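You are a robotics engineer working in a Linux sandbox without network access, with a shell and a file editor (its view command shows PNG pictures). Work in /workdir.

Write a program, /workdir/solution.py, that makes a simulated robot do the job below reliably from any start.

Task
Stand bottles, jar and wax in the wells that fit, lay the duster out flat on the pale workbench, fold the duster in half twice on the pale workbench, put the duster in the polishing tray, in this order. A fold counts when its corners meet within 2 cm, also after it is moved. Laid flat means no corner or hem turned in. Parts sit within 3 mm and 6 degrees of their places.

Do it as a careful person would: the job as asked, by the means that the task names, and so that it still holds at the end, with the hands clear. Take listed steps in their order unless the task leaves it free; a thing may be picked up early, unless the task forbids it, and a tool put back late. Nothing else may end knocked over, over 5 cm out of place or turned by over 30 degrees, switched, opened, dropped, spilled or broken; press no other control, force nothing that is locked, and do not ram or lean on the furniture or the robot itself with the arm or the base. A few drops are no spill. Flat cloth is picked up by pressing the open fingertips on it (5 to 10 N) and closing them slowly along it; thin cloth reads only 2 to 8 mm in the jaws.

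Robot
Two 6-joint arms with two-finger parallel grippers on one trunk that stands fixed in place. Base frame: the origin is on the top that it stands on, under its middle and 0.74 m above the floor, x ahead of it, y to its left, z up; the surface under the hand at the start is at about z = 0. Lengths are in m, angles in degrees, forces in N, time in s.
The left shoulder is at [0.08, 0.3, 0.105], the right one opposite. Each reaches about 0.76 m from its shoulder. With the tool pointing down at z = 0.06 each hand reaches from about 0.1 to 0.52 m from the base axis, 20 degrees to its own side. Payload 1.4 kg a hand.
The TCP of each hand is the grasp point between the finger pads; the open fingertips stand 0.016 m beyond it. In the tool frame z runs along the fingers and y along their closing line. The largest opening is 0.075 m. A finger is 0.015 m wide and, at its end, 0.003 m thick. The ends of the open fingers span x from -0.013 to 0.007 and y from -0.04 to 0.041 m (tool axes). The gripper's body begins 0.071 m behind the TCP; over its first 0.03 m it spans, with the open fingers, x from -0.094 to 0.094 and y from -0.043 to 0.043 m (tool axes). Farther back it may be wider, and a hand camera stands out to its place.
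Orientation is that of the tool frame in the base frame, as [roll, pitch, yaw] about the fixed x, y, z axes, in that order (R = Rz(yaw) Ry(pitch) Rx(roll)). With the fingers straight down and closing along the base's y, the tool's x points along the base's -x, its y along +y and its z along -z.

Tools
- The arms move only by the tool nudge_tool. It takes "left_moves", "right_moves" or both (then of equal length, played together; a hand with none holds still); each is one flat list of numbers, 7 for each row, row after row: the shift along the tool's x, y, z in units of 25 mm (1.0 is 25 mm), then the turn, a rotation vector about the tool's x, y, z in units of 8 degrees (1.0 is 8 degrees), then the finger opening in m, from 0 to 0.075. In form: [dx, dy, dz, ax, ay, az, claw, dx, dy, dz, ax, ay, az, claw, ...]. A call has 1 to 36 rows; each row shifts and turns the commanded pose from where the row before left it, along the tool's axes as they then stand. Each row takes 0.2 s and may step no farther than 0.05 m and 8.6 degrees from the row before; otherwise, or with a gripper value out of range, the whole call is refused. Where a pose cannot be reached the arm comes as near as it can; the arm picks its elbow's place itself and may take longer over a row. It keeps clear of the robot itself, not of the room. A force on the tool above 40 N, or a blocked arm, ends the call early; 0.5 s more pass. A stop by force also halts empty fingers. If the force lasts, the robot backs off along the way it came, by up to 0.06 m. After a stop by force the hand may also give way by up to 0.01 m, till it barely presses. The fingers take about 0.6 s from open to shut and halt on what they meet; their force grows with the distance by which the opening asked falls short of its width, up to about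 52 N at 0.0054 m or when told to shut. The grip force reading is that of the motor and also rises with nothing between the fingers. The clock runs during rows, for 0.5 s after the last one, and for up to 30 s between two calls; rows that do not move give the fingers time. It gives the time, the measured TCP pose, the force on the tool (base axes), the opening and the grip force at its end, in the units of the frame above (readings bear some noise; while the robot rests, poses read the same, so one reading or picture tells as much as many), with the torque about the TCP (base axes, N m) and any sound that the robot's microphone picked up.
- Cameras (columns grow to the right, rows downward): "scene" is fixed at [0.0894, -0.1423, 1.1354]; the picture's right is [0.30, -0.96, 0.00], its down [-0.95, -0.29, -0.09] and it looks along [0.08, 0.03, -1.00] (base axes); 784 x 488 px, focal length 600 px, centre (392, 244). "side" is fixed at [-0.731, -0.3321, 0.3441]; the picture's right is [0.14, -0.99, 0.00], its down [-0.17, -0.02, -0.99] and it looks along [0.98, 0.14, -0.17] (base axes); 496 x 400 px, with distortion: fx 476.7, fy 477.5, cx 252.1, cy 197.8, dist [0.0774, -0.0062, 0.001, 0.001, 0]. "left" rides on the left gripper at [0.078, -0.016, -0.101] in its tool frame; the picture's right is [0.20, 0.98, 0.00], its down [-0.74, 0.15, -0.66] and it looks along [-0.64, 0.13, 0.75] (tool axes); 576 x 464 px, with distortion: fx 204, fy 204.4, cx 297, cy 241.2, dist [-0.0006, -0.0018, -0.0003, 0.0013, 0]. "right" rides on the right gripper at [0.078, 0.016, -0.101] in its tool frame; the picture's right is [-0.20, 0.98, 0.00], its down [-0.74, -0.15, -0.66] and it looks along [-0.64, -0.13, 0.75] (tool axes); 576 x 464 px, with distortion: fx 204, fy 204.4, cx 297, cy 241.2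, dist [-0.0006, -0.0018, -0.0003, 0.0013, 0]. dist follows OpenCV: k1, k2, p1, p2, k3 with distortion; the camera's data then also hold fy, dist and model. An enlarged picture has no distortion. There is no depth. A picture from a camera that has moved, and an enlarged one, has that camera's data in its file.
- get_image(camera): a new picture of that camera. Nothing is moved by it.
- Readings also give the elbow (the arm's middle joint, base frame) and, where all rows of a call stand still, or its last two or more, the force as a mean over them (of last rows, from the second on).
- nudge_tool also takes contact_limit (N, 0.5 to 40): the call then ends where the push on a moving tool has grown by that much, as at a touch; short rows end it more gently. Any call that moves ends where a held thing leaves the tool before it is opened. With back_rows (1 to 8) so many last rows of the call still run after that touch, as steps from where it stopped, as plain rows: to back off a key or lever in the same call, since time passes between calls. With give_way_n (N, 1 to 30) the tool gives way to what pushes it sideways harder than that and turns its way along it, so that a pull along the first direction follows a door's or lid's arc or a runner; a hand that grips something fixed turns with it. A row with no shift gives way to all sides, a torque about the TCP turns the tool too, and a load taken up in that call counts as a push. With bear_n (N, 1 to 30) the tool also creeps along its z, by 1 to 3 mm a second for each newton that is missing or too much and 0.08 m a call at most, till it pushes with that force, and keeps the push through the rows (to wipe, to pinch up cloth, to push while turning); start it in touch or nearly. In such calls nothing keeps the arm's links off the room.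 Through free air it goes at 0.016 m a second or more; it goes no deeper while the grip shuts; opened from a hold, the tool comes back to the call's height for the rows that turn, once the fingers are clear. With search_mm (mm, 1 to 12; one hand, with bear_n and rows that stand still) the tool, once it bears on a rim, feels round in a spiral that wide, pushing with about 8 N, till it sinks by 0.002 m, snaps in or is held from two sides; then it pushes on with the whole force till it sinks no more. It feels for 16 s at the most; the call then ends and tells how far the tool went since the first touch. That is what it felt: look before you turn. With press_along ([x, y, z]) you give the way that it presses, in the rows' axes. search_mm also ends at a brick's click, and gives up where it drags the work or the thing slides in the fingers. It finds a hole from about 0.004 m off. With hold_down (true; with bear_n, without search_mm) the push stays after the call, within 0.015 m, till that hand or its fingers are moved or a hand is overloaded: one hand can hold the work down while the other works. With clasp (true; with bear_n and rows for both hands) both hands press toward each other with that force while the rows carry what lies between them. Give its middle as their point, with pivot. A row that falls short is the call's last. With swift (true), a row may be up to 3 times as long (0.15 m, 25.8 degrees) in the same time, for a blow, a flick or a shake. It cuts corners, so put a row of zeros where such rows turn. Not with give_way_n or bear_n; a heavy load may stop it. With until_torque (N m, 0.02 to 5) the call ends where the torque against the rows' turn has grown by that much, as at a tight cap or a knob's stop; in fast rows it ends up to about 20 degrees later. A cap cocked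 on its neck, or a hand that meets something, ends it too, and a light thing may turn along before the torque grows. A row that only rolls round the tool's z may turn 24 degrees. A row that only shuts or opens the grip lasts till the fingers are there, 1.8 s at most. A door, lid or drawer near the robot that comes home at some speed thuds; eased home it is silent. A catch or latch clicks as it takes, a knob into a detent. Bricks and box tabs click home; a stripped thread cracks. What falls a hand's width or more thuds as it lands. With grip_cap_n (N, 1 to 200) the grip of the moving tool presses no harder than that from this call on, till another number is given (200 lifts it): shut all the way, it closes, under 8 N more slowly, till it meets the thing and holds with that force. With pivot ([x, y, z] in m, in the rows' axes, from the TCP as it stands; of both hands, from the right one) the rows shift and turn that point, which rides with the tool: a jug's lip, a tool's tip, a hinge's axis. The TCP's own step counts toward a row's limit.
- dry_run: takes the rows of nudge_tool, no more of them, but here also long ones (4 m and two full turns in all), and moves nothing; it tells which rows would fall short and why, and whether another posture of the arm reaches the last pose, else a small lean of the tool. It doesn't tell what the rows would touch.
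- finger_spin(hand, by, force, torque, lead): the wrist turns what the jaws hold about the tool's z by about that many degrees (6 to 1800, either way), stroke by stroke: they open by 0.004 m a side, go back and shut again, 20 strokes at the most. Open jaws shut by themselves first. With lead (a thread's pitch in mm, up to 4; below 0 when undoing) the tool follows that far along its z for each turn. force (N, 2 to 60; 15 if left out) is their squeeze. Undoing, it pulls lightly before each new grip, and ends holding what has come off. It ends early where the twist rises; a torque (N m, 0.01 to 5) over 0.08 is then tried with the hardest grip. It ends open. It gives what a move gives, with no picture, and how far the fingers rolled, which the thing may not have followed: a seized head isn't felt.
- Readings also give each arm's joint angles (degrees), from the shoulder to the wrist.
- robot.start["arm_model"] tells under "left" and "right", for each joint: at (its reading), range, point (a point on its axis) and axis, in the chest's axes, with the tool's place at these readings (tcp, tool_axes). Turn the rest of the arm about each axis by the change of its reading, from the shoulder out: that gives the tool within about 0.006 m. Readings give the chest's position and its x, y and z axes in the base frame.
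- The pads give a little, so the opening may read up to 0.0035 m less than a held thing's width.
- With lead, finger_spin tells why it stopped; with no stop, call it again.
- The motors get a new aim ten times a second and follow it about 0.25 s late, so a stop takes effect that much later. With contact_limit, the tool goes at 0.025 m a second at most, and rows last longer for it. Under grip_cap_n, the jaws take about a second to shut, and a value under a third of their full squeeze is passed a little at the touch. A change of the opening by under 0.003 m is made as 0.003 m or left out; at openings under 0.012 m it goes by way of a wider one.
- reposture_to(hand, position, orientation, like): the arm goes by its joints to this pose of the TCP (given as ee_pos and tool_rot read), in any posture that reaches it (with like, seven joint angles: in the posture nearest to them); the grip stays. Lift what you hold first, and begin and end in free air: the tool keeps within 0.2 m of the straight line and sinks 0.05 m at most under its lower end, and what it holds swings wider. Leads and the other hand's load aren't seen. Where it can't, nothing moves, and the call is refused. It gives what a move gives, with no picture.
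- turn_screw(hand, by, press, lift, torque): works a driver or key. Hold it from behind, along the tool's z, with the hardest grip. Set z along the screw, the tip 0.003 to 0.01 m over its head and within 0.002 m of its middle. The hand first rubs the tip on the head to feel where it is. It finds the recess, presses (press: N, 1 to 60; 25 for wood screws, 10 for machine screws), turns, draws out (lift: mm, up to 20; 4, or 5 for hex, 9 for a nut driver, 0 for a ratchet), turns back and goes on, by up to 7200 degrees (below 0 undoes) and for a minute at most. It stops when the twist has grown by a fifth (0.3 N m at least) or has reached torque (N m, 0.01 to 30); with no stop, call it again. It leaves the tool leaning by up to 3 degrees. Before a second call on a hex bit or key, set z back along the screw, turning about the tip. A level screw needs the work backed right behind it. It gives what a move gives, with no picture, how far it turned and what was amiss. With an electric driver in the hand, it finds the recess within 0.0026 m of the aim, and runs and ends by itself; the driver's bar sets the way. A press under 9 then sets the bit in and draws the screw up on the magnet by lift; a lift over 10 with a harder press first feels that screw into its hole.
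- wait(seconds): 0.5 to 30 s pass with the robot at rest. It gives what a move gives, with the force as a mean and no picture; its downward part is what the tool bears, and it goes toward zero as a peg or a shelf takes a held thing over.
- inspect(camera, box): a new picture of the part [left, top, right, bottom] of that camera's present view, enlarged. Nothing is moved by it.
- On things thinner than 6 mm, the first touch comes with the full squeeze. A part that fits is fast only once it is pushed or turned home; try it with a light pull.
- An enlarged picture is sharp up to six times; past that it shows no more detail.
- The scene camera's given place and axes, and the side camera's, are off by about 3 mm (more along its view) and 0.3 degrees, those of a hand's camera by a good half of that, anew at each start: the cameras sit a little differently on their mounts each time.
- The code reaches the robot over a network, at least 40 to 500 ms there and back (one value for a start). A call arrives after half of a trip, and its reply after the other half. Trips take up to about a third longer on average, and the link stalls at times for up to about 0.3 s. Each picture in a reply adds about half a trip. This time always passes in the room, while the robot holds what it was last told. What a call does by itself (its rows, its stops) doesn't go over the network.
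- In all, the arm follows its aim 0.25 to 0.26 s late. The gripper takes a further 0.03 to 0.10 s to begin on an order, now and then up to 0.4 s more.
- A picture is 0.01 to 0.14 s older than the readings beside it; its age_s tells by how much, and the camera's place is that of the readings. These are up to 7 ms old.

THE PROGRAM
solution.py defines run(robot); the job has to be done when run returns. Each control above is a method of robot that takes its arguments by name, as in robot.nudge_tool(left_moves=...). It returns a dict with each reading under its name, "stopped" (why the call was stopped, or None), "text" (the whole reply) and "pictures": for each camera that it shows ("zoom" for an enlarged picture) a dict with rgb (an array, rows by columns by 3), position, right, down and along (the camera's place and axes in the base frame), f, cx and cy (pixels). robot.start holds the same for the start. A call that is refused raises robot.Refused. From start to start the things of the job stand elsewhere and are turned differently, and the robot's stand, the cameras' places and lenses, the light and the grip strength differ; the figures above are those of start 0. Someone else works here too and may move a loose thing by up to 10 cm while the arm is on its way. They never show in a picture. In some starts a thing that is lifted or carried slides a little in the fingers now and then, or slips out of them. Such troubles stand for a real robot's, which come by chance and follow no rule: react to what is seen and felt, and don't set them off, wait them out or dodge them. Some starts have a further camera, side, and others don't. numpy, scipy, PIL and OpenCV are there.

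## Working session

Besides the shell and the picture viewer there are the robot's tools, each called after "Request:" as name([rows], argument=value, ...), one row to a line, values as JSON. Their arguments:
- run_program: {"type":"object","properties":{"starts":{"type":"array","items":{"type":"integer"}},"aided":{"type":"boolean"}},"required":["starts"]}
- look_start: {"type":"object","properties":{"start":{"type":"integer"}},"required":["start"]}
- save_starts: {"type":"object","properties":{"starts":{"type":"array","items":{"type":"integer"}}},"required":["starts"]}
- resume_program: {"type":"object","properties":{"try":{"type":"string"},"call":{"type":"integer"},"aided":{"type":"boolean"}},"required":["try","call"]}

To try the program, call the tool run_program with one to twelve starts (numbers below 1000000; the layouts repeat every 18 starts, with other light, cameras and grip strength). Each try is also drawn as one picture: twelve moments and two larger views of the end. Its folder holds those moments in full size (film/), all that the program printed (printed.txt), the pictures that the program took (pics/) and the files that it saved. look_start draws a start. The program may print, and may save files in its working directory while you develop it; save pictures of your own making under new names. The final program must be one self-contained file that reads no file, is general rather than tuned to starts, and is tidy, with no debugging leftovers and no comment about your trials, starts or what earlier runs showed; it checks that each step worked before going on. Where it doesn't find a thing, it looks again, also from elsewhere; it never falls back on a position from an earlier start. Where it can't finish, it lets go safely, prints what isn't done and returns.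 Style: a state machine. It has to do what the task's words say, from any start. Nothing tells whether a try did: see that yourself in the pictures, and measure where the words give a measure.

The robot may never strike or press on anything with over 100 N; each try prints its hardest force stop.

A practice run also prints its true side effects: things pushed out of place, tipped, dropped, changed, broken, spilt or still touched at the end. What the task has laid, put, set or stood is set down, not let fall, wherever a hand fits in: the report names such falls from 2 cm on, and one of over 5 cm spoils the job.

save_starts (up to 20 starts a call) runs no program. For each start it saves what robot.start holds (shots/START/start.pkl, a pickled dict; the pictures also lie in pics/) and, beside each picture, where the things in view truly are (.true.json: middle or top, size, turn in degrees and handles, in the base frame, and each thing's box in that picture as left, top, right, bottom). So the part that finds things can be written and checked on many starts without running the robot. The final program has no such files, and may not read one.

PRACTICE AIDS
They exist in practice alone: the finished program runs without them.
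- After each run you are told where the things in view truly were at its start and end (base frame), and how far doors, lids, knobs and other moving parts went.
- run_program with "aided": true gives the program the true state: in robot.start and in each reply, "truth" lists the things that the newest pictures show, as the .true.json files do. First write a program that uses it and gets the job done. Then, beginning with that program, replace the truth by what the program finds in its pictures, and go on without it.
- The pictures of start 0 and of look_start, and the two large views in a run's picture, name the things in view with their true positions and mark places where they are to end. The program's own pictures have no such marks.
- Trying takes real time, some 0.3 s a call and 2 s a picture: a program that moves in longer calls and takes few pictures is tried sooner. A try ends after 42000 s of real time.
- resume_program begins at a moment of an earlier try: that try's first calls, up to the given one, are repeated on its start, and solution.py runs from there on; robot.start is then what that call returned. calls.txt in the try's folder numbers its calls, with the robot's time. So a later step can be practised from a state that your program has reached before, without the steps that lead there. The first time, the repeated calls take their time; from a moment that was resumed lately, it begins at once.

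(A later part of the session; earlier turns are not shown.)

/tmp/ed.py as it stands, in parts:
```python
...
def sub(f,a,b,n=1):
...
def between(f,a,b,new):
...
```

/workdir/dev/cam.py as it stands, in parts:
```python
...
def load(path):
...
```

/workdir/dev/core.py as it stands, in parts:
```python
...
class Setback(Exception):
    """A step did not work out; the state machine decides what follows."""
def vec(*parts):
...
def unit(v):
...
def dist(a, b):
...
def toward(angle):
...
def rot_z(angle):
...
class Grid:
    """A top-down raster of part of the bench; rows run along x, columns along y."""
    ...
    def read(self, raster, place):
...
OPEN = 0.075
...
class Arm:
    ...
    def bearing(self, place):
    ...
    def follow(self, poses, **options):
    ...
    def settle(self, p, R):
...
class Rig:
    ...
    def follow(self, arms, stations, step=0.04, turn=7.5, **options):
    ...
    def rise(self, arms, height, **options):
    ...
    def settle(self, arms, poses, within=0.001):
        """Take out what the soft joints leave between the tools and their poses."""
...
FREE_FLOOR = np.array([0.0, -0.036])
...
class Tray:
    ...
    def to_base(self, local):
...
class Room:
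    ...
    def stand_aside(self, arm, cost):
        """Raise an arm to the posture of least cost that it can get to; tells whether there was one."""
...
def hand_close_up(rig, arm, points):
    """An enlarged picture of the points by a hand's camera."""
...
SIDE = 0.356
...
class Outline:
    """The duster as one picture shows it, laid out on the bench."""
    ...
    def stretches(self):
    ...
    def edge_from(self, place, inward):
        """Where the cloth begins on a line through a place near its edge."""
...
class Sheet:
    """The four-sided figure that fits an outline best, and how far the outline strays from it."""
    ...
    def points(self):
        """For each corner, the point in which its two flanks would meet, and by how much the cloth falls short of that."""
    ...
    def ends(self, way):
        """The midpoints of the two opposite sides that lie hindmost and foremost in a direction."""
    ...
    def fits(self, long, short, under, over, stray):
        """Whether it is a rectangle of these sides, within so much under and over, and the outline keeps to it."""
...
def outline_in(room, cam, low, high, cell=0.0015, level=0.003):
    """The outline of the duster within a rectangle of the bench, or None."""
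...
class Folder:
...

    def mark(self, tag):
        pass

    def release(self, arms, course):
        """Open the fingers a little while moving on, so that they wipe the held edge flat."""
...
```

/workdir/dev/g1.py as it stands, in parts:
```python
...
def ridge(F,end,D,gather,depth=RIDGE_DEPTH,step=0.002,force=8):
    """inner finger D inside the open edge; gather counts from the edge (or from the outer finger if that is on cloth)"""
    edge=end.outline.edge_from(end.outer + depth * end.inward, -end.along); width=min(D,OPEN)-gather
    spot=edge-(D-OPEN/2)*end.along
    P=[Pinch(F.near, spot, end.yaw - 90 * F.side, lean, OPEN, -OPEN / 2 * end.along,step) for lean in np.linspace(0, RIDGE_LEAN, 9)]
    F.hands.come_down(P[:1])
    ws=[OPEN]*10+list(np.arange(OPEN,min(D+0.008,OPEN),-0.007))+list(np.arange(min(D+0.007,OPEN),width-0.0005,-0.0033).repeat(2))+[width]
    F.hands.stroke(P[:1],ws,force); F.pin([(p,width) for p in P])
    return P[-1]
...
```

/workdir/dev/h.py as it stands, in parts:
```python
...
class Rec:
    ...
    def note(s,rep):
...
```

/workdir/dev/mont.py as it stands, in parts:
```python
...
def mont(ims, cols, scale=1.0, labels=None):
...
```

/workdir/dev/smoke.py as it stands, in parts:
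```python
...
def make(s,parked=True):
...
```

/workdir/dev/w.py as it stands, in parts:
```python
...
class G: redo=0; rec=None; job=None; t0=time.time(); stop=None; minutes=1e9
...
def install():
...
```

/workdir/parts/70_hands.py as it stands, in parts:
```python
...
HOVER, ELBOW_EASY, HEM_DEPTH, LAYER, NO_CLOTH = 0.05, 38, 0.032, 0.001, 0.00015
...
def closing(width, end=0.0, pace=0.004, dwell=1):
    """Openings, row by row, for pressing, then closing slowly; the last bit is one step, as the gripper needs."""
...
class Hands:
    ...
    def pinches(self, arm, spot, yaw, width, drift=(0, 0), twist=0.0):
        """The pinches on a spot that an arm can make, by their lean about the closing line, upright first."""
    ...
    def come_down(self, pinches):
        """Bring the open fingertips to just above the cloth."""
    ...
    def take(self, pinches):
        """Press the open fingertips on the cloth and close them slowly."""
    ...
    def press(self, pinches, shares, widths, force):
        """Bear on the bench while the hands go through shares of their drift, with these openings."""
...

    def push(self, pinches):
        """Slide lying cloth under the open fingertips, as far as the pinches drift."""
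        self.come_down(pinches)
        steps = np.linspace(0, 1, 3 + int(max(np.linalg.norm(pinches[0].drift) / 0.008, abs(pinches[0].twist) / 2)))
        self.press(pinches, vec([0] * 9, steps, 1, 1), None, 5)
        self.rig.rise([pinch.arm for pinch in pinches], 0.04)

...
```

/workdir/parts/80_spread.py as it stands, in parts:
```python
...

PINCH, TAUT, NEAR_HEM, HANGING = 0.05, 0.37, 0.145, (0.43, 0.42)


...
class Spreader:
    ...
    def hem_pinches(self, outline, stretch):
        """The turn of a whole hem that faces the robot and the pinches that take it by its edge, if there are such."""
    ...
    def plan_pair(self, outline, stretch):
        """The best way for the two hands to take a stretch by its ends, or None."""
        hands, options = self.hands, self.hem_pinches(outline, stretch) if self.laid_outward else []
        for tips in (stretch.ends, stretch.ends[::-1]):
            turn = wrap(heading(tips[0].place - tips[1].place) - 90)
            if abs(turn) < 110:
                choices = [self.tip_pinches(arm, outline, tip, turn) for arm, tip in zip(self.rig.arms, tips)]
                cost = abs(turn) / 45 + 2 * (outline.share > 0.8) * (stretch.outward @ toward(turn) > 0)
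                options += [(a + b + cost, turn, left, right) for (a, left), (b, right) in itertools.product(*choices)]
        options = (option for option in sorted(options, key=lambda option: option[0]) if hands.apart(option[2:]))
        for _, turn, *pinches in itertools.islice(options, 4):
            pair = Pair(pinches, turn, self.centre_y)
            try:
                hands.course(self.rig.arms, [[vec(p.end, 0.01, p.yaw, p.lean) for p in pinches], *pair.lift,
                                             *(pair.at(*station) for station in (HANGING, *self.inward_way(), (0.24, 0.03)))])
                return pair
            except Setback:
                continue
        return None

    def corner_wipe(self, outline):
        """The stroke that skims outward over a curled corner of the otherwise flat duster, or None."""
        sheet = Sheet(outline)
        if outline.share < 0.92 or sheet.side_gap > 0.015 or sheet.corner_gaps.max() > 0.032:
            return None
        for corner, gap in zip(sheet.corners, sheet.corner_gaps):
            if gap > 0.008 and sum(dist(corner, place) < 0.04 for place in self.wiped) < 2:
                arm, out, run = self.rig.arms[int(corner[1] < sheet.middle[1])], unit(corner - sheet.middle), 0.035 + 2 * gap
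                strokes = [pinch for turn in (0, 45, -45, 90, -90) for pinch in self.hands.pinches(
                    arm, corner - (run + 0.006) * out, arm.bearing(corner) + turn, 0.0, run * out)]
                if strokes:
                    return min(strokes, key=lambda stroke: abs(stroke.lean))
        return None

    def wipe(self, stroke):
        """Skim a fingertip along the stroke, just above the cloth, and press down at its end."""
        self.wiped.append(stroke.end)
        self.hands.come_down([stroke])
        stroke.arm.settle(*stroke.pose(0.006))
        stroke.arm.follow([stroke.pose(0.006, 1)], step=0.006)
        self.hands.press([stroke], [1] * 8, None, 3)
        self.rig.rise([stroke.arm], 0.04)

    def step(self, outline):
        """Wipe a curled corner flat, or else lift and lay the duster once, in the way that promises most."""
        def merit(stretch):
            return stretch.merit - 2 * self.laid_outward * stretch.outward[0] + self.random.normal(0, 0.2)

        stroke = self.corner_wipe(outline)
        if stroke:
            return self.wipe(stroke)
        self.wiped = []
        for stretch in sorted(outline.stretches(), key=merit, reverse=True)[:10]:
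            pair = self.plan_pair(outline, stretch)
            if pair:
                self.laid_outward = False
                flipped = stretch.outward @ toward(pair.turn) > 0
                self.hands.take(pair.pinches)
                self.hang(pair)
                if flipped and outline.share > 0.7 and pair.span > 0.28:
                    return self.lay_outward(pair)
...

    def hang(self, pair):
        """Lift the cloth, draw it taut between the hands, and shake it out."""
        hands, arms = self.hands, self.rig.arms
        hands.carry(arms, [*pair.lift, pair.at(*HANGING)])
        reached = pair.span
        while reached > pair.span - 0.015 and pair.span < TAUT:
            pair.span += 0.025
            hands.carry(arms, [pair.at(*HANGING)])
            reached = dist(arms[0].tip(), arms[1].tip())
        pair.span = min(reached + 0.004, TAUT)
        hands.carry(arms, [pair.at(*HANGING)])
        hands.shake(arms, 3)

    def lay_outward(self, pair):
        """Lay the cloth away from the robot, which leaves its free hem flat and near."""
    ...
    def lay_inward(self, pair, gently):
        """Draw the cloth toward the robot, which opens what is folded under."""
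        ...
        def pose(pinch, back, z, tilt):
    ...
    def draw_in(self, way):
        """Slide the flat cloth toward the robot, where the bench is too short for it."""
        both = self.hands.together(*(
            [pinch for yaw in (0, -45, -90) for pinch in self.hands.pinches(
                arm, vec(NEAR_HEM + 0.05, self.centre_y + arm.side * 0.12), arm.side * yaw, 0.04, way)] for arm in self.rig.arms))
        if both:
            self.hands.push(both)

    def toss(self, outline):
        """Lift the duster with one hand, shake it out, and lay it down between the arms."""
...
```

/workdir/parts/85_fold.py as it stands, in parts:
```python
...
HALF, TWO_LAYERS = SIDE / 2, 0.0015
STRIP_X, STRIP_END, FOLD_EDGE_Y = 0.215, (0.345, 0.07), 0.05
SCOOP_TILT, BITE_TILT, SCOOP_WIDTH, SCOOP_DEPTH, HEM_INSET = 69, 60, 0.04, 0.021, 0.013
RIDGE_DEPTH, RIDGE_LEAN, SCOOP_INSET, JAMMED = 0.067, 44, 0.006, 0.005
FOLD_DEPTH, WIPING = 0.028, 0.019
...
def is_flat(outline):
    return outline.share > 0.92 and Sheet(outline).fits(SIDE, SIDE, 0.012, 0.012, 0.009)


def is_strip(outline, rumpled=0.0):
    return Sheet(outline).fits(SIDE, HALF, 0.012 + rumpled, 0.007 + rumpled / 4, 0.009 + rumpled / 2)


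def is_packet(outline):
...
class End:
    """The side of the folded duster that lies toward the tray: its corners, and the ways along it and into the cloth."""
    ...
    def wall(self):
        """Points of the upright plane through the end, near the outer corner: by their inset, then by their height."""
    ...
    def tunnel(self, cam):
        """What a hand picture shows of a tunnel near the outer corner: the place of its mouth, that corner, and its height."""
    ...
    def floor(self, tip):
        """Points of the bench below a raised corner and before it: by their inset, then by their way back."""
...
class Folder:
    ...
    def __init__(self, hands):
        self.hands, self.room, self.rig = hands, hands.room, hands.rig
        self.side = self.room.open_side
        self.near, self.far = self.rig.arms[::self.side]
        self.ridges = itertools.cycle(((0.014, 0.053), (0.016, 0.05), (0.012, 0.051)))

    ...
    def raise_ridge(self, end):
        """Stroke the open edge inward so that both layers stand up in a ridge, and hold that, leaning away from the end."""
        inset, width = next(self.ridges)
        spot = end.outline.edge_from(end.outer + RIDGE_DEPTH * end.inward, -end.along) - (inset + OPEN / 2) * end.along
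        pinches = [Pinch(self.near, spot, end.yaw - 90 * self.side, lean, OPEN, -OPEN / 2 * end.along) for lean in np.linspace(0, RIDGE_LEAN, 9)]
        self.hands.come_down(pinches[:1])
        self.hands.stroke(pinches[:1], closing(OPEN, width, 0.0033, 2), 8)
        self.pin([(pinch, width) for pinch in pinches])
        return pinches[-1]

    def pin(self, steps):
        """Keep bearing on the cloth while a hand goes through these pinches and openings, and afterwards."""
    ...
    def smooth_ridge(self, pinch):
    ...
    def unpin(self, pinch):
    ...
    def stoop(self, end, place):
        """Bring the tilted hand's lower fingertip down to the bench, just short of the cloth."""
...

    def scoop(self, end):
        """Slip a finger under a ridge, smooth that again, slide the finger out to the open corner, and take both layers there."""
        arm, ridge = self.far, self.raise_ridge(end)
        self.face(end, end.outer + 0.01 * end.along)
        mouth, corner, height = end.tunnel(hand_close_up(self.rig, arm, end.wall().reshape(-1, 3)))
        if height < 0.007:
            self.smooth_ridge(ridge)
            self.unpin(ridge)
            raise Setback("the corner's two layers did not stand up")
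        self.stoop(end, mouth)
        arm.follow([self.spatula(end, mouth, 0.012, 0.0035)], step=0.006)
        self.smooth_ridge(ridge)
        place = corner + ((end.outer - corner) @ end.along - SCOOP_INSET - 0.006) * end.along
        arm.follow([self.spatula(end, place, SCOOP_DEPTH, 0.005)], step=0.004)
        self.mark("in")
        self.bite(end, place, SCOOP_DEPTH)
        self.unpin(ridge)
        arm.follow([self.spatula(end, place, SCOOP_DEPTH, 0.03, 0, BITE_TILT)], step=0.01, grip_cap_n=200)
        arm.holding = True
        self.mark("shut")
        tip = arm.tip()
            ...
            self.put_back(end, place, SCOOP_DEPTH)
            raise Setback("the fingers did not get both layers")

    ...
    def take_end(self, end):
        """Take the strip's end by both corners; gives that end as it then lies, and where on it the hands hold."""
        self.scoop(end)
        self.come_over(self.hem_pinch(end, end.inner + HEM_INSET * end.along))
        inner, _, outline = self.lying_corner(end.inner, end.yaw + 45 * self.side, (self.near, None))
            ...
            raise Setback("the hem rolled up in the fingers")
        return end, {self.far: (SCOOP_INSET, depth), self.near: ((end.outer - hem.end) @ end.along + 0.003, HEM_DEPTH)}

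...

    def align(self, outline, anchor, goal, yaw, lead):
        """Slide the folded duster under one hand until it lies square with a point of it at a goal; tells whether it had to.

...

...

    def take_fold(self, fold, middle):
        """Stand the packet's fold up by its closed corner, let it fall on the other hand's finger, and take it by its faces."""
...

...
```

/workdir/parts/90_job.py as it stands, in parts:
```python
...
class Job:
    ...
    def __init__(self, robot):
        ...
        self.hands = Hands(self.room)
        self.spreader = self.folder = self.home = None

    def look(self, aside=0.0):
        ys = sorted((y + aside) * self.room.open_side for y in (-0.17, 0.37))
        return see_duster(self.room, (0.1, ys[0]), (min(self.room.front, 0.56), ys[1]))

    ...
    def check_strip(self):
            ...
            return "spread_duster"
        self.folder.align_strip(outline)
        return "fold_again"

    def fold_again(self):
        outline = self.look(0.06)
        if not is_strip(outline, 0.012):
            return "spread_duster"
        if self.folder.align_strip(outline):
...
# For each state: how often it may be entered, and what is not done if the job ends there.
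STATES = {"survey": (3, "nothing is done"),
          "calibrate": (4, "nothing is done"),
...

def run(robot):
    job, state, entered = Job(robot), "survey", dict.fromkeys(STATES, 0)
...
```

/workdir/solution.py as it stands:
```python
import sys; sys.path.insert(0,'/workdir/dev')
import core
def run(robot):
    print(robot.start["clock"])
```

```bash
cd /workdir; cp -r parts parts_old20; cat > dev/e50.py <<'E'
from ed import *
f='80_spread.py'
sub(f,'''PINCH, TAUT, NEAR_HEM, HANGING = 0.05, 0.37, 0.145, (0.43, 0.42)
''','''PINCH, TAUT, NEAR_HEM, HANGING, EAR = 0.05, 0.37, 0.145, (0.43, 0.42), 0.009
''')
sub(f,'self.hem_pinches(outline, stretch) if self.laid_outward else []','self.hem_pinches(outline, stretch)')
between(f,'    def corner_wipe(self, outline):','    def hang(self, pair):','''    def corner_wipe(self, outline):
        """The stroke that skims outward over a turned-in corner of a flat part of the duster, or None."""
        sheet = Sheet(outline)
        corners = sorted(sheet.points(), key=lambda corner: corner[0][0])
        if self.laid_outward and outline.share > 0.85:
            corners = corners[:2]
        elif outline.share < 0.92 or sheet.side_gap > 0.015 or max(gap for _, gap in corners) > 0.032:
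            return None
        for corner, gap in corners:
            before = [0.035] + [earlier for place, earlier in self.wiped if dist(corner, place) < 0.04]
            if EAR <= gap < before[-1] - 0.003 and len(before) < 3:
                arm, out, run = self.rig.arms[int(corner[1] < sheet.middle[1])], unit(corner - sheet.middle), 0.035 + 2 * gap
                strokes = [pinch for turn in (0, 45, -45, 90, -90) for pinch in self.hands.pinches(
                    arm, corner - (run + 0.006) * out, arm.bearing(corner) + turn, 0.0, run * out)]
                if strokes:
                    self.wiped.append((corner, gap))
                    return min(strokes, key=lambda stroke: abs(stroke.lean))
        return None

    def wipe(self, stroke):
        """Skim a fingertip along the stroke, just above the cloth, and press down at its end."""
        self.hands.come_down([stroke])
        stroke.arm.settle(*stroke.pose(0.006))
        stroke.arm.follow([stroke.pose(0.006, 1)], step=0.006)
        self.hands.press([stroke], [1] * 8, None, 3)
        self.rig.rise([stroke.arm], 0.04)

    def step(self, outline):
        """Wipe a turned-in corner flat, or else lift and lay the duster once, in the way that promises most.

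        A duster that is flat but for its corners is turned over, so that what is tucked under comes to the top.
        """
        stroke = self.corner_wipe(outline)
        if stroke:
            return self.wipe(stroke)
        turn_over = outline.share > 0.93 and not self.laid_outward
        near_first = 2 * (turn_over or self.laid_outward)
        self.laid_outward, self.wiped = False, []

        def merit(stretch):
            return stretch.merit - near_first * stretch.outward[0] + self.random.normal(0, 0.2)

        for stretch in sorted(outline.stretches(), key=merit, reverse=True)[:10]:
            pair = self.plan_pair(outline, stretch)
            if pair:
                far_side = stretch.outward @ toward(pair.turn) > 0
                self.hands.take(pair.pinches)
                self.hang(pair)
                if pair.span > 0.28 and (turn_over or far_side and outline.share > 0.7):
                    return self.lay_outward(pair)
                return self.lay_inward(pair, not far_side and pair.span > 0.26)
        return self.toss(outline)

''')
f='85_fold.py'
sub(f,'(0.345, 0.07), 0.05','(0.345, 0.08), 0.05')
sub(f,'RIDGE_DEPTH, RIDGE_LEAN, SCOOP_INSET, JAMMED = 0.067, 44, 0.006, 0.005','RIDGE_LEAN, RIDGE_PACE, SCOOP_INSET, JAMMED = 44, 0.0033, 0.006, 0.005')
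sub(f,'''    return outline.share > 0.92 and Sheet(outline).fits(SIDE, SIDE, 0.012, 0.012, 0.009)
''','''    sheet = Sheet(outline)
    return (sheet.shown == 1 and outline.share > 0.93 and sheet.side_gap < 0.01 and sheet.fits(SIDE, SIDE, 0.014, 0.012, 0.015)
            and all(gap < EAR for _, gap in sheet.points()))
''')
sub(f,'''    return Sheet(outline).fits(SIDE, HALF, 0.012 + rumpled, 0.007 + rumpled / 4, 0.009 + rumpled / 2)
''','''    sheet = Sheet(outline)
    return sheet.shown > 0.7 and sheet.fits(SIDE, HALF, 0.012 + rumpled, 0.007 + rumpled / 4, 0.009 + rumpled / 2)
''')
sub(f,'itertools.cycle(((0.014, 0.053), (0.016, 0.05), (0.012, 0.051)))','itertools.cycle(((0.014, 0.067, 0.053), (0.016, 0.058, 0.051), (0.012, 0.062, 0.052)))')
sub(f,'inset, width = next(self.ridges)','inset, depth, width = next(self.ridges)')
sub(f,'end.outer + RIDGE_DEPTH * end.inward','end.outer + depth * end.inward')
sub(f,'closing(OPEN, width, 0.0033, 2)','closing(OPEN, width, RIDGE_PACE, 2)')
sub(f,'''    def scoop(self, end):''','''    def find_tunnel(self, end, ridge):
        """The mouth of the tunnel under a ridge and the corner beside it; a low ridge is pinched up higher first."""
        for steps in ((), (1, 1, 2, 2), (1, 1, 2, 2)):
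            if steps:
                self.pin([(ridge, self.near.width - step * RIDGE_PACE) for step in steps])
            mouth, corner, height = end.tunnel(hand_close_up(self.rig, self.far, end.wall().reshape(-1, 3)))
            if height > 0.0085:
                break
        if height < 0.007:
            self.smooth_ridge(ridge)
            self.unpin(ridge)
            raise Setback("the corner's two layers did not stand up")
        return mouth, corner

    def scoop(self, end):''')
between(f,'''        mouth, corner, height = end.tunnel(hand_close_up(self.rig, arm,''','''        self.stoop(end, mouth)''','''        mouth, corner = self.find_tunnel(end, ridge)
''')
sub(f,'SCOOP_DEPTH, 0.03, 0, BITE_TILT)], step=0.01, grip_cap_n=200)','SCOOP_DEPTH, 0.043, 0, BITE_TILT)], step=0.01, grip_cap_n=200)')
sub(f,'''        self.scoop(end)
''','''        breadth = dist(end.inner, end.outer)
        self.scoop(end)
''')
sub(f,'self.near: ((end.outer - hem.end) @ end.along + 0.003, HEM_DEPTH)}','self.near: (min(breadth, HALF) - HEM_INSET, HEM_DEPTH)}')
between(f,'    def align(self, outline','    def take_fold(','''    def align(self, outline, anchor, goal, yaw, lead, tolerance):
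        """Slide the folded duster under one hand until it lies square with a point of it at a goal; tells whether it had to.

        The hand presses up to a lead ahead of the middle, so that it draws the cloth more than it pushes it, and it
        goes a little too far, as the cloth lags.
        """
        skew = End(outline, self.side).yaw
        if (abs(vec(abs(goal - anchor).max(), skew)) < tolerance).all():
            return False
        spot = outline.middle + [0, np.clip(0.4 * (goal - anchor)[1], -lead, lead)]
        way = 1.1 * (goal + rot_z(-skew)[:2, :2] @ (spot - anchor) - spot)
        pinch = next(self.hands.pinches(self.near, spot, yaw + skew, OPEN, way, -skew - np.clip(skew / 2, -4, 4)), None)
        if pinch is None:
            raise Setback("the folded duster is out of reach")
        self.hands.push([pinch], 8)
        return True

    def align_strip(self, outline):
        """Bring the strip's end to where both hands can get at it."""
        goal = vec(STRIP_END) * [1, self.side]
        return self.align(outline, End(outline, self.side).outer, goal, -90 * self.side, 0.07, (0.025, 10))

    def align_packet(self, outline):
        """Bring the packet's fold beside the tray's free floor."""
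        goal = vec(self.room.tray.to_base(vec(FREE_FLOOR, 0))[0], FOLD_EDGE_Y * self.side)
        return self.align(outline, Sheet(outline).ends(vec(0, self.side))[0], goal, 0, 0.0, (0.018, 7))

''')
f='70_hands.py'
sub(f,'def push(self, pinches):','def push(self, pinches, force):')
sub(f,'steps, 1, 1), None, 5)','steps, 1, 1), None, force)')
sub('80_spread.py','self.hands.push(both)','self.hands.push(both, 5)')
f='90_job.py'
sub(f,'''        self.spreader = self.folder = self.home = None
''','''        self.spreader = self.folder = self.home = None
        self.attempts = 0
''')
sub(f,'def look(self, aside=0.0):','def look(self, aside=0.0, enough=1.0):')
sub(f,'(min(self.room.front, 0.56), ys[1]))','(min(self.room.front, 0.56), ys[1]), enough=enough)')
sub(f,'''        self.folder.align_strip(outline)
        return "fold_again"

    def fold_again(self):
        outline = self.look(0.06)
        if not is_strip(outline, 0.012):
''','''        self.attempts = 0
        self.folder.align_strip(outline)
        return "fold_again"

    def fold_again(self):
        outline = self.look(0.06, 0.8)
        self.attempts += 1
        if self.attempts > 6 or not is_strip(outline, 0.012):
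''')
between(f,'STATES = {','def run(','''STATES = {"survey": (6, "nothing is done"),
          "calibrate": (8, "nothing is done"),
          "stand_containers": (20, "the containers are not all in their wells"),
          "park_tray": (10, "the duster is not laid flat, folded or put away"),
          "fetch_duster": (24, "the duster is not laid flat, folded or put away"),
          "spread_duster": (90, "the duster is not laid flat, folded or put away"),
          "fold_once": (16, "the duster is not folded or put away"),
          "check_strip": (24, "the duster is not folded twice or put away"),
          "fold_again": (48, "the duster is not folded twice or put away"),
          "stow_duster": (30, "the duster is not in the tray"),
          "return_tray": (14, "the tray is not back in its place")}


''')
E
dev/py dev/e50.py; cat dev/build.py; cat dev/reach.py | head -60; cat dev/smoke.py | head -50
```

```text
import glob,sys
src=''.join(open(f).read() for f in sorted(glob.glob('/workdir/parts/*.py')))
open('/workdir/dev/core.py','w').write(src)
if len(sys.argv)>1: open('/workdir/solution.py','w').write(src)
"""offline reach check of fold 2 and transfer for both sides and rack directions"""
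from smoke import *
class Stub:
    def __init__(s,m,size,turn):
        t=np.linspace(-.5,.5,120); a,b=size
        r=np.vstack([np.c_[t*a,0*t-b/2],np.c_[0*t+a/2,t*b],np.c_[-t*a,0*t+b/2],np.c_[0*t-a/2,-t*b]])
        s.rim=r@rot_z(turn)[:2,:2].T+m; s.middle=vec(m); s.in_view=np.ones(len(r),bool)
    def edge_from(s,p,i): return p
least=[]
def spy_on(room):
    def clear(arm,q,w):
        c,r=arm.spheres(q,w); x,y,z=c.T
        g=[prism_gap(np.maximum(np.hypot(x-t.foot[0],y-t.foot[1])-t.radius,0),z,t.foot[2]+t.height) for t in room.tray.containers]
        return (np.min(g,0)-r).min(),(np.minimum(z,prism_gap(room.tray.gap(c),z,RIM_TOP))-r)[10:].min()
    play=getattr(Rig,'play0',Rig.play); Rig.play0=play
    def spy(rig,arms,paths,width=None,**k):
        for a,p in zip(arms,paths): least.extend(vec(clear(a,q,a.width),1,slack(q)/1000) for q in p[::2]+p[-1:])
        r=play(rig,arms,paths,width,**k)
        least.append(vec(1,1,ball_gap(*(a.spheres(a.motor_joints(a.aim),a.width) for a in rig.arms)),1)); return r
    Rig.play=spy
def attempt(job,f):
    for a in job.rig.arms: a.holding=False; job.room.stand_aside(a,lambda q:-abs(q[0]))
    least.clear()
    try: f(); return mm(np.min(least,0))
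    except Setback as e: return str(e)
if __name__=='__main__':
  for st in(9,0):
    for yaw in(90,-90):
      job,fake=make(st); room=job.room; s=room.open_side; job.tray.put(vec(0.28,-0.285*s,yaw)); job.folder=F=Folder(job.hands); fake.thick=0.0026
      spy_on(room)
      gx=job.tray.to_base(vec(FREE_FLOOR,0))[0]; T=((0,0,0),(.015,.015,6),(-.015,-.015,-6),(.015,-.015,-6),(-.015,.015,6),(.015,-.015,6),(-.015,-.015,6))
      print(st,s,yaw,'gx %.3f'%gx,[attempt(job,lambda:F.draw_into_tray(Stub(vec(gx+dx,s*(FOLD_EDGE_Y+.089+dy)),(.178,.178),turn))) for dx,dy,turn in T])
      fake.thick=0.0019; out=[]
      End.tunnel=lambda e,cam:(e.outer-0.05*e.along,e.outer,0.012); core.hand_close_up=lambda *a: None; End.layer_left=lambda *a:False
      for dx,dy,turn in T:
        o=Stub(vec(0,0),(.178,.356),turn); o=Stub(vec(STRIP_END)*[1,s]+[dx,dy*s]-End(o,s).outer,(.178,.356),turn)
        Folder.lying_corner=lambda F,e,*a:(e,0,o)
        out.append(attempt(job,lambda:F.fold_strip(o)))
      print('   fold',out)
      print('   align',[attempt(job,lambda:F.align_strip(Stub(vec(.29,.025*s),(.178,.356),t))) for t in(0,10,-10)],[attempt(job,lambda:F.align_packet(Stub(vec(.27,.01*s),(.178,.178),t))) for t in(0,10,-10)])
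from w import *
from t12 import setup
from scipy.spatial.transform import Rotation as Ro
class Fake:
    Refused=RuntimeError
    def __init__(s,st):
        s.start=st; s.rep=dict(st); s.pic=st['pictures']['scene']; s.thick=0.0019; s.rows=0
        s.pose={n:(np.array(st[n+'_ee_pos']),Ro.from_euler('xyz',st[n+'_tool_rot'],degrees=True).as_matrix()) for n in('left','right')}
    def nudge_tool(s,**k):
        s.rep=dict(s.rep,stopped=None,text='',truth=None)
        for n in('left','right'):
            p,R=s.pose[n]
            for r in np.reshape(k.get(n+'_moves',[]),(-1,7)):
                lim=3 if k.get('swift') else 1; s.rows+=1
                assert np.linalg.norm(r[:3])*.025<=.05*lim and np.linalg.norm(r[3:6])*8<=8.6*lim and 0<=r[6]<=.075,r
                p=p+R@r[:3]*.025; R=R@rot(r[3:6]*8); s.rep[n+'_width']=max(r[6],s.thick)
            s.pose[n]=p,R; s.rep[n+'_ee_pos']=p; s.rep[n+'_tool_rot']=Ro.from_matrix(R).as_euler('xyz',degrees=True)
        return s.rep
    def wait(s,**k): return s.rep
    def get_image(s,camera,**k): return {'pictures':{camera:s.start['pictures'].get(camera,s.pic) if camera!='scene' else s.pic},'truth':s.pic.get('truth')}
    def inspect(s,**k): return {'pictures':{'zoom':s.pic},'truth':s.pic.get('truth')}
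def make(s,parked=True):
    os.makedirs('/tmp/off',exist_ok=True); os.chdir('/tmp/off')
    rig,tray,room,T=setup(s); fake=Fake(rig.robot.start); G.rec=QuietRec(fake,save=False); job=Job(G.rec); job.tray.put(vec(tray.middle,tray.yaw))
    job.tray.find_containers(rig.scene); job.room.survey(rig.scene); job.room.open_side=room.open_side
    for a in job.rig.arms: a.calibrated=True
    P=job.room.grid.places(); job.room.bare|=(abs(P[...,1])<0.55)&(P[...,0]<job.room.front); job.room.survey(rig.scene)
    if parked:
        for t in job.tray.containers: t.foot=job.tray.well(t)
        job.tray.put(vec(0.28,-0.295*room.open_side,tray.yaw+wrap(90-tray.yaw,180))); job.spreader=Spreader(job.hands)
    return job,fake
if __name__=='__main__':
    install()
    if 'e' in sys.argv[1]:
        job,fake=make(9,False); Container.fit_top=lambda t,c,l,top:(top[:2],1)
        for k in range(4):
            e=next_errand(job.room); fake.thick=2*e.thing.radius; e.run(); e.thing.foot=job.tray.well(e.thing)
    if 'f' in sys.argv[1]:
      for s in range(36):
        job,fake=make(s); t0=time.time(); room=job.room
        try:
            o=search_duster(room); o=outline_in(room,fake.pic,o.rim.min(0)-.05,o.rim.max(0)+.05,level=0.015); job.spreader.toss(o)
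            pts=patch((0.1,min(-0.17*room.open_side,0.3*room.open_side)),(0.55,max(-0.17*room.open_side,0.3*room.open_side))); room.clear_view(pts)
            cover=in_picture(fake.pic,project(fake.pic,patch((0.11,-0.17),(0.5,0.22),15))).mean()
            print(s,'ok %.1fs'%(time.time()-t0),[room.hidden(a,a.motor_joints(),pts).mean().round(2) for a in job.rig.arms],cover)
        except Setback as e: print(s,e)
    if 's' in sys.argv[1]:
        for f in [f for r in('029','037','038','039','040','041') for f in sorted(glob.glob(f'/workdir/runs/{r}_start9/v*scenez.png'))][::2]:
            job,fake=make(9); fake.pic=load(f); t0=time.time(); G.rec.note(fake.pic)
            for a in job.rig.arms: job.room.stand_aside(a,lambda q:-abs(q[0]))
```

```bash
cd /workdir; cat > dev/build.py <<'E'
import glob,sys,re
src=''.join(open(f).read() for f in sorted(glob.glob('/workdir/parts/*.py')))
open('/workdir/dev/core.py','w').write(src)
if len(sys.argv)>1:
    src=re.sub(r'^ *self\.mark\(.*\n','',src,flags=re.M).replace('    def mark(self, tag):\n        pass\n\n','')
    assert '.mark(' not in src and 'def mark' not in src
    open('/workdir/solution.py','w').write(src.rstrip('\n')+'\n')
E
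python3 dev/build.py
python3 - <<'E'
import re
f='/workdir/dev/reach.py'; s=open(f).read()
s=s.replace("s.in_view=np.ones(len(r),bool)","s.in_view=np.ones(len(r),bool); s.clear=None; s.grid=s")
s=s.replace("    def edge_from(s,p,i): return p","    def edge_from(s,p,i): return p\n    def read(s,a,p): return np.ones(p.shape[:-1])")
s=s.replace("T=((0,0,0),(.015,.015,6),(-.015,-.015,-6),(.015,-.015,-6),(-.015,.015,6),(.015,-.015,6),(-.015,-.015,6))","T=np.array(((0,0,0),(1,1,1),(-1,-1,-1),(1,-1,-1),(-1,1,1),(1,-1,1),(-1,-1,1)))")
s=s.replace("turn))) for dx,dy,turn in T])","turn))) for dx,dy,turn in T*[.018,.018,7]])").replace("      for dx,dy,turn in T:","      for dx,dy,turn in T*[.025,.025,10]:")
s=s.replace("for yaw in(90,-90):","for yaw in((90,),(-90,))[st==0]:")
open(f,'w').write(s)
E
time dev/py dev/reach.py 2>&1 | tail -20; sed -n 50,80p dev/smoke.py
```

```text
9 1 90 gx 0.316 ['[56,12,34,10]', '[51,12,34,10]', '[45,12,34,10]', '[56,12,34,10]', '[56,12,34,10]', '[50,12,34,9]', '[55,12,34,10]']
   fold ['[43,12,28,6]', '[41,12,22,6]', '[21,12,26,6]', '[41,12,28,6]', '[46,12,22,6]', '[41,12,26,6]', '[46,12,28,6]']
   align ['[198,66,251,10]', '[196,77,254,13]', '[203,77,249,13]'] ['[161,77,228,13]', '[147,77,233,13]', '[158,77,224,13]']
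0 -1 -90 gx 0.244 ['[31,12,34,9]', '[31,12,34,10]', '[31,12,14,10]', '[17,12,34,9]', '[31,12,34,6]', '[31,12,34,9]', '[31,12,34,9]']
   fold ['[51,12,28,6]', '[67,12,22,6]', '[32,12,26,6]', '[14,12,28,6]', '[79,12,22,6]', '[29,12,26,6]', '[44,12,28,6]']
   align ['[180,77,251,19]', '[182,77,249,13]', '[179,77,254,13]'] ['[135,77,228,13]', '[126,77,224,13]', '[145,77,233,13]']
            for a in job.rig.arms: job.room.stand_aside(a,lambda q:-abs(q[0]))
            try: o=outline_in(job.room,fake.pic,(0.05,-0.2),(0.56,0.4)); job.spreader.step(o); print(f[14:],'%.2f'%o.share,'%.1fs'%(time.time()-t0))
            except Setback as e: print(f[14:],e)
real	1m23.787s
user	1m23.580s
sys	0m0.287s
```

```bash
cd /workdir; sed -i 's/(0.016, 0.058, 0.051), (0.012, 0.062, 0.052)/(0.016, 0.062, 0.051), (0.012, 0.064, 0.052)/' parts/85_fold.py; python3 dev/build.py x; cat > dev/t45.py <<'E'
from smoke import *
install()
fs=[f for r in('143_start18','143_start21') for f in sorted(glob.glob(f'/workdir/runs/{r}/v*scenez.png'))][4::4]
for k,f in enumerate(fs[:16]):
    job,fake=make(18 if 'start18' in f else 21); fake.pic=load(f); t0=time.time(); G.rec.note(fake.pic)
    for a in job.rig.arms: job.room.stand_aside(a,lambda q:-abs(q[0]))
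    job.spreader.laid_outward=k%2
    s=job.room.open_side
    try:
        o=outline_in(job.room,fake.pic,(0.05,min(-.2*s,.4*s)),(0.56,max(-.2*s,.4*s)))
        if o: print(f[14:],'%.2f'%o.share,is_flat(o),is_strip(o),is_packet(o),end=' '); job.spreader.step(o); print(job.spreader.laid_outward,job.spreader.wiped,'%.1fs'%(time.time()-t0))
    except Setback as e: print(f[14:],e)
E
timeout 200 dev/py dev/t45.py 2>&1 | tail -20; python3 -m pyflakes solution.py; wc solution.py
```

```text
143_start18/v0307_scenez.png 0.83 False False False False [] 1.2s
143_start18/v0387_scenez.png 0.97 False False False 0 [(array([ 0.532, -0.2  ]), np.float64(0.014358495503548252))] 0.4s
143_start18/v0445_scenez.png 0.98 False False False False [] 1.1s
143_start18/v0510_scenez.png 0.98 False False False 0 [(array([ 0.493, -0.193]), np.float64(0.01415653283426613))] 0.4s
143_start18/v0579_scenez.png 0.96 True False False False [] 1.1s
143_start18/v0666_scenez.png 0.67 False False False False [] 1.1s
143_start18/v0735_scenez.png 0.71 False False False False [] 1.1s
143_start18/v0786_scenez.png 0.97 True False False True [] 1.0s
143_start18/v0826_scenez.png 0.47 False False False False [] 1.5s
  2526  15554 129723 solution.py
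python3.13: No module named pyflakes
```

```bash
cd /workdir; python3 dev/build.py x; head -20 solution.py; grep -n "open(\|import \|mark" solution.py | head -20; python3 -c "import ast;ast.parse(open('solution.py').read());print('ok')"
```

```text
"""Stand four containers in their wells, spread and fold a duster, and put it in the tray."""
import contextlib
import functools
import itertools

import cv2
import numpy as np
from scipy import ndimage
from scipy.optimize import least_squares

# ------------------------------------------------------------------ geometry

UP = np.array([0.0, 0.0, 1.0])


class Setback(Exception):
    """A step did not work out; the state machine decides what follows."""


def vec(*parts):
2:import contextlib
3:import functools
4:import itertools
6:import cv2
7:import numpy as np
8:from scipy import ndimage
9:from scipy.optimize import least_squares
ok
```

Request:
run_program(starts=[45,44])

```text
start 45: the program ran to its end; ended at 4575 s after 2132 calls; force stops 0; side effects: none; picture: runs/146_start45/film.png
truly, at the start (base frame, m): polishing tray middle [0.243, -0.012, 0.014], turned 29.0 degrees; shellac bottle middle [0.284, 0.028, 0.054], turned 29.0 degrees; oil bottle middle [0.244, -0.119, 0.046], turned 29.0 degrees; pumice jar middle [0.323, -0.065, 0.034], turned 29.0 degrees; wax stick middle [0.201, -0.029, 0.044], turned 29.0 degrees; duster middle [0.294, 0.571, 0.017], its own corners [[0.241, 0.458, 0.001], [0.215, 0.587, 0.001], [0.411, 0.645, 0.001], [0.406, 0.59, 0.001]], 27% lying open; pale workbench top [0.16, 0.345, 0.0], turned -90.0 degrees; polishing tray top [0.26, -0.043, 0.006], turned 29.0 degrees
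truly, at the end (base frame, m): polishing tray middle [0.238, -0.016, 0.014], turned 28.0 degrees; shellac bottle middle [0.108, 0.047, 0.054], turned 9.0 degrees; oil bottle middle [0.157, 0.073, 0.046], turned 14.0 degrees; pumice jar middle [0.21, 0.101, 0.034], turned 33.0 degrees; wax stick middle [0.262, 0.128, 0.044], turned 49.0 degrees; duster middle [0.262, -0.04, 0.009], its own corners [[0.363, -0.076, 0.026], [0.372, -0.079, 0.011], [0.375, -0.08, 0.013], [0.355, -0.07, 0.015]], 26% lying open; pale workbench top [0.16, 0.345, 0.0], turned -90.0 degrees; polishing tray top [0.255, -0.048, 0.006], turned 28.0 degrees; yellow plug middle [0.385, 0.753, 0.007], turned 90.0 degrees
spread_duster: a pinch took no cloth
spread_duster: a pinch took no cloth
spread_duster: a pinch took no cloth
spread_duster: a pinch took no cloth
spread_duster: a pinch took no cloth
spread_duster: a pinch took no cloth
spread_duster: a pinch took no cloth
spread_duster: a pinch took no cloth

start 44: the program ran to its end; ended at 4746 s after 2281 calls; force stops 0; side effects: none; picture: runs/146_start44/film.png
truly, at the start (base frame, m): polishing tray middle [0.322, 0.097, 0.014], turned -117.0 degrees; shellac bottle middle [0.311, 0.041, 0.054], turned -117.0 degrees; oil bottle middle [0.259, 0.184, 0.046], turned -117.0 degrees; pumice jar middle [0.226, 0.095, 0.034], turned -117.0 degrees; wax stick middle [0.347, 0.135, 0.044], turned -117.0 degrees; duster middle [0.328, 0.651, 0.022], its own corners [[0.31, 0.525, 0.001], [0.247, 0.637, 0.001], [0.338, 0.711, 0.001], [0.434, 0.707, 0.001]], 26% lying open; pale workbench top [0.16, 0.345, 0.0], turned -90.0 degrees; polishing tray top [0.29, 0.113, 0.006], turned -117.0 degrees
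truly, at the end (base frame, m): polishing tray middle [0.284, -0.29, 0.014], turned -89.0 degrees; shellac bottle middle [0.399, -0.203, 0.054], turned -90.0 degrees; oil bottle middle [0.4, -0.258, 0.046], turned -135.0 degrees; pumice jar middle [0.402, -0.318, 0.034], turned -84.0 degrees; wax stick middle [0.402, -0.377, 0.044], turned -98.0 degrees; duster middle [0.356, 0.028, 0.001], its own corners [[0.181, 0.208, 0.004], [0.179, -0.135, 0.001], [0.532, -0.153, 0.002], [0.53, 0.196, 0.011]], 100% lying open; pale workbench top [0.16, 0.345, 0.0], turned -90.0 degrees; polishing tray top [0.248, -0.291, 0.006], turned -89.0 degrees
spread_duster: a pinch took no cloth
spread_duster: no free way for the right arm
spread_duster: no free way for the right arm
fold_again: the fingers did not get both layers
fold_again: the fingers did not get both layers
fold_again: the fingers did not get both layers
spread_duster: a pinch took no cloth
spread_duster: a pinch took no cloth
spread_duster: a pinch took no cloth
spread_duster: a pinch took no cloth
spread_duster: a pinch took no cloth
spread_duster: a pinch took no cloth
spread_duster: a pinch took no cloth
spread_duster: a pinch took no cloth
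spread_duster: a pinch took no cloth
spread_duster: a pinch took no cloth
spread_duster: a pinch took no cloth
spread_duster: a pinch took no cloth
spread_duster: a pinch took no cloth
spread_duster: a pinch took no cloth
spread_duster: a pinch took no cloth
spread_duster: a pinch took no cloth
Not finished: the duster is not laid flat, folded or put away
```

```bash
cd /workdir; ls runs/146_start44 | head; ls runs/146_start44/pics | wc -l; ls runs/146_start44/pics | tail -5; head -c 600 runs/146_start44/calls.txt
```

```text
calls.txt
film
film.png
pics
printed.txt
solution.py
338
925_zoom.png
951_zoom.json
951_zoom.png
977_zoom.json
977_zoom.png
1 0.1 s get_image
2 0.9 s inspect
3 7.3 s nudge_tool
4 9.3 s nudge_tool
5 9.4 s inspect
6 9.9 s inspect
7 13.9 s nudge_tool
8 14.7 s nudge_tool
9 14.8 s get_image
10 17.3 s nudge_tool
11 18.1 s nudge_tool
12 18.2 s get_image
13 26.5 s nudge_tool
14 27.3 s nudge_tool
15 28.1 s nudge_tool
16 28.2 s get_image
17 31.1 s nudge_tool
18 31.8 s nudge_tool
19 31.9 s get_image
20 35.0 s nudge_tool
21 35.8 s nudge_tool
22 35.8 s get_image
23 38.3 s nudge_tool
24 39.1 s nudge_tool
25 39.1 s get_image
26 42.0 s nudge_tool
27 42.8 s nudge_tool
28 42.9 s get_image
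29 45.0 s nudge_tool
30 45.7 s nudge_tool
31
```

View /workdir/runs/146_start45/film.png

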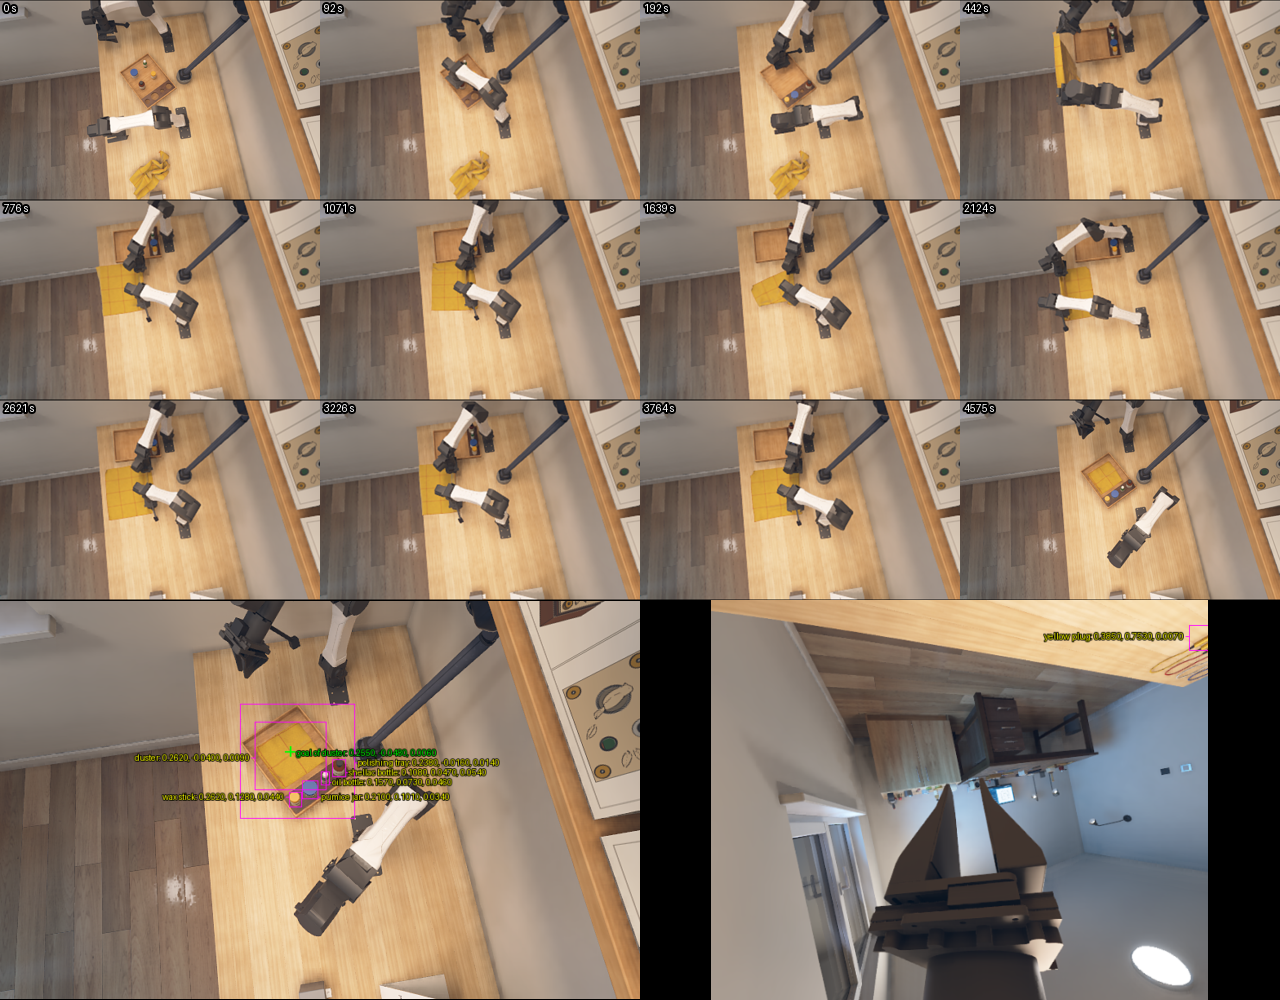

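```bash
cd /workdir; cat dev/ds.py; cat runs/146_start44/pics/977_zoom.json; cat dev/om.py; grep -n "def load" -A12 dev/h.py
```

```text
"""offline outlines of a run's looks, with the true corners"""
from h import *
import core,re
from core import *
def looks(run,starts=None,lo=0,hi=2):
    for d in sorted(glob.glob(f'/workdir/runs/{run}_start*')):
        s=int(d.split('start')[1]); state=''
        if starts and s not in starts: continue
        for l in open(d+'/log.txt'):
            m=re.match(r'\d+ == (\w+)',l)
            if m: state=m[1]
            m=re.match(r'(\d+) see (\S+) (\S+) top (\S+) share (\S+)',l)
            f=m and f'{d}/v{int(m[1]):04d}_scenez.png'
            if m and lo<float(m[5])<hi and os.path.exists(f):
                cam=load(f); C=np.array(eval(m[2]))/1000; g=Grid((0.07,-0.45),(0.6,0.47),0.0015)
                try: o=Outline(cam,g,np.ones(g.shape,bool),np.zeros(cam['rgb'].shape[:2],np.uint8),0.01 if state=='return_tray' else 0.003)
                except Setback: continue
                yield f'{run}_{s}:{m[1]}',state,o,C
{"position": [0.0044, -0.0593, 1.0791], "right": [0.5766, -0.817, 0.0], "down": [-0.7807, -0.551, -0.2948], "along": [0.2408, 0.17, -0.9556], "f": 741.8, "cx": 358.8, "cy": 234.6, "age_s": 0.096}"""montage of named pictures: run s:pattern ..."""
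import sys,glob,os; sys.path.insert(0,'/workdir/dev')
from mont import *
run,cols,h=sys.argv[1],int(sys.argv[2]),int(sys.argv[3]); fs=[];labs=[]
for a in sys.argv[4:]:
    s,ps=a.split(':')
    for p in ps.split(','):
        if '-' in p:
            k=p[0]; lo,hi=map(int,p[1:].split('-')); got=[f for f in sorted(glob.glob(f'/workdir/runs/{run}_start{s}/{k}*.png')) if lo<=int(os.path.basename(f)[1:5])<=hi]
        else: got=sorted(glob.glob(f'/workdir/runs/{run}_start{s}/{p[0]}{int(p[1:]):04d}*.png'))
        fs+=got; labs+=[s+':'+os.path.basename(f)[:-4] for f in got]
ims=[cv2.imread(f) for f in fs]; ims=[cv2.resize(i,(int(i.shape[1]*h/i.shape[0]),h),interpolation=cv2.INTER_AREA) for i in ims]
cv2.imwrite('/workdir/view/m.png',mont(ims,cols,1,labs)); print(len(fs))
31:def load(f):
32-    c=json.load(open(f[:-4]+'.json')); c['rgb']=cv2.imread(f)[...,::-1].copy()
33-    for k in('position','right','down','along'): c[k]=np.array(c[k])
34-    return c
```

```bash
cd /workdir; cat > dev/ul.py <<'E'
"""looks of an unaided run: python3 dev/ul.py RUN START first last cols"""
from h import *
from core import *
from mont import mont
def ulooks(run,s):
    d=f'/workdir/runs/{run}_start{s}'
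    for f in sorted(glob.glob(d+'/pics/*_zoom.png'),key=lambda f:int(os.path.basename(f).split('_')[0])):
        cam=load(f)
        if cam['position'][2]<0.8: continue
        g=Grid((0.07,-0.3),(0.6,0.42),0.0015)
        try: o=Outline(cam,g,np.ones(g.shape,bool),np.zeros(cam['rgb'].shape[:2],np.uint8))
        except Setback: continue
        yield int(os.path.basename(f).split('_')[0]),o
if __name__=='__main__':
    run,s,a,b,cols=sys.argv[1],*map(int,sys.argv[2:6]); ims=[];labs=[]; last=0
    for n,o in ulooks(run,s):
        if not a<=n<=b: continue
        S=Sheet(o); P=sorted(S.points(),key=lambda p:(p[0][0]>S.middle[0],-p[0][1]))
        print(n,n-last,'%.2f'%o.share,np.rint(1000*np.sort(S.lengths)).astype(int),'str %.0f side %.0f'%(1000*S.stray,1000*S.side_gap),[int(1000*g) for _,g in P],'FLAT'*is_flat(o)); last=n
        ims.append(cv2.resize(o.rgb[::-1,::-1,::-1][10:330,110:430],(200,200),interpolation=cv2.INTER_AREA)); labs.append(str(n))
    cv2.imwrite('/workdir/view/m.png',mont(ims[:56],cols,1,labs[:56]))
E
dev/py dev/ul.py 146 45 200 1300 8
```

```text
Traceback (most recent call last):
  File "/workdir/dev/ul.py", line 19, in <module>
    print(n,n-last,'%.2f'%o.share,np.rint(1000*np.sort(S.lengths)).astype(int),'str %.0f side %.0f'%(1000*S.stray,1000*S.side_gap),[int(1000*g) for _,g in P],'FLAT'*is_flat(o)); last=n
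                                                                                                                                                              ~~~~~~^~~~~~~~~~~
TypeError: can't multiply sequence by non-int of type 'numpy.bool'
```

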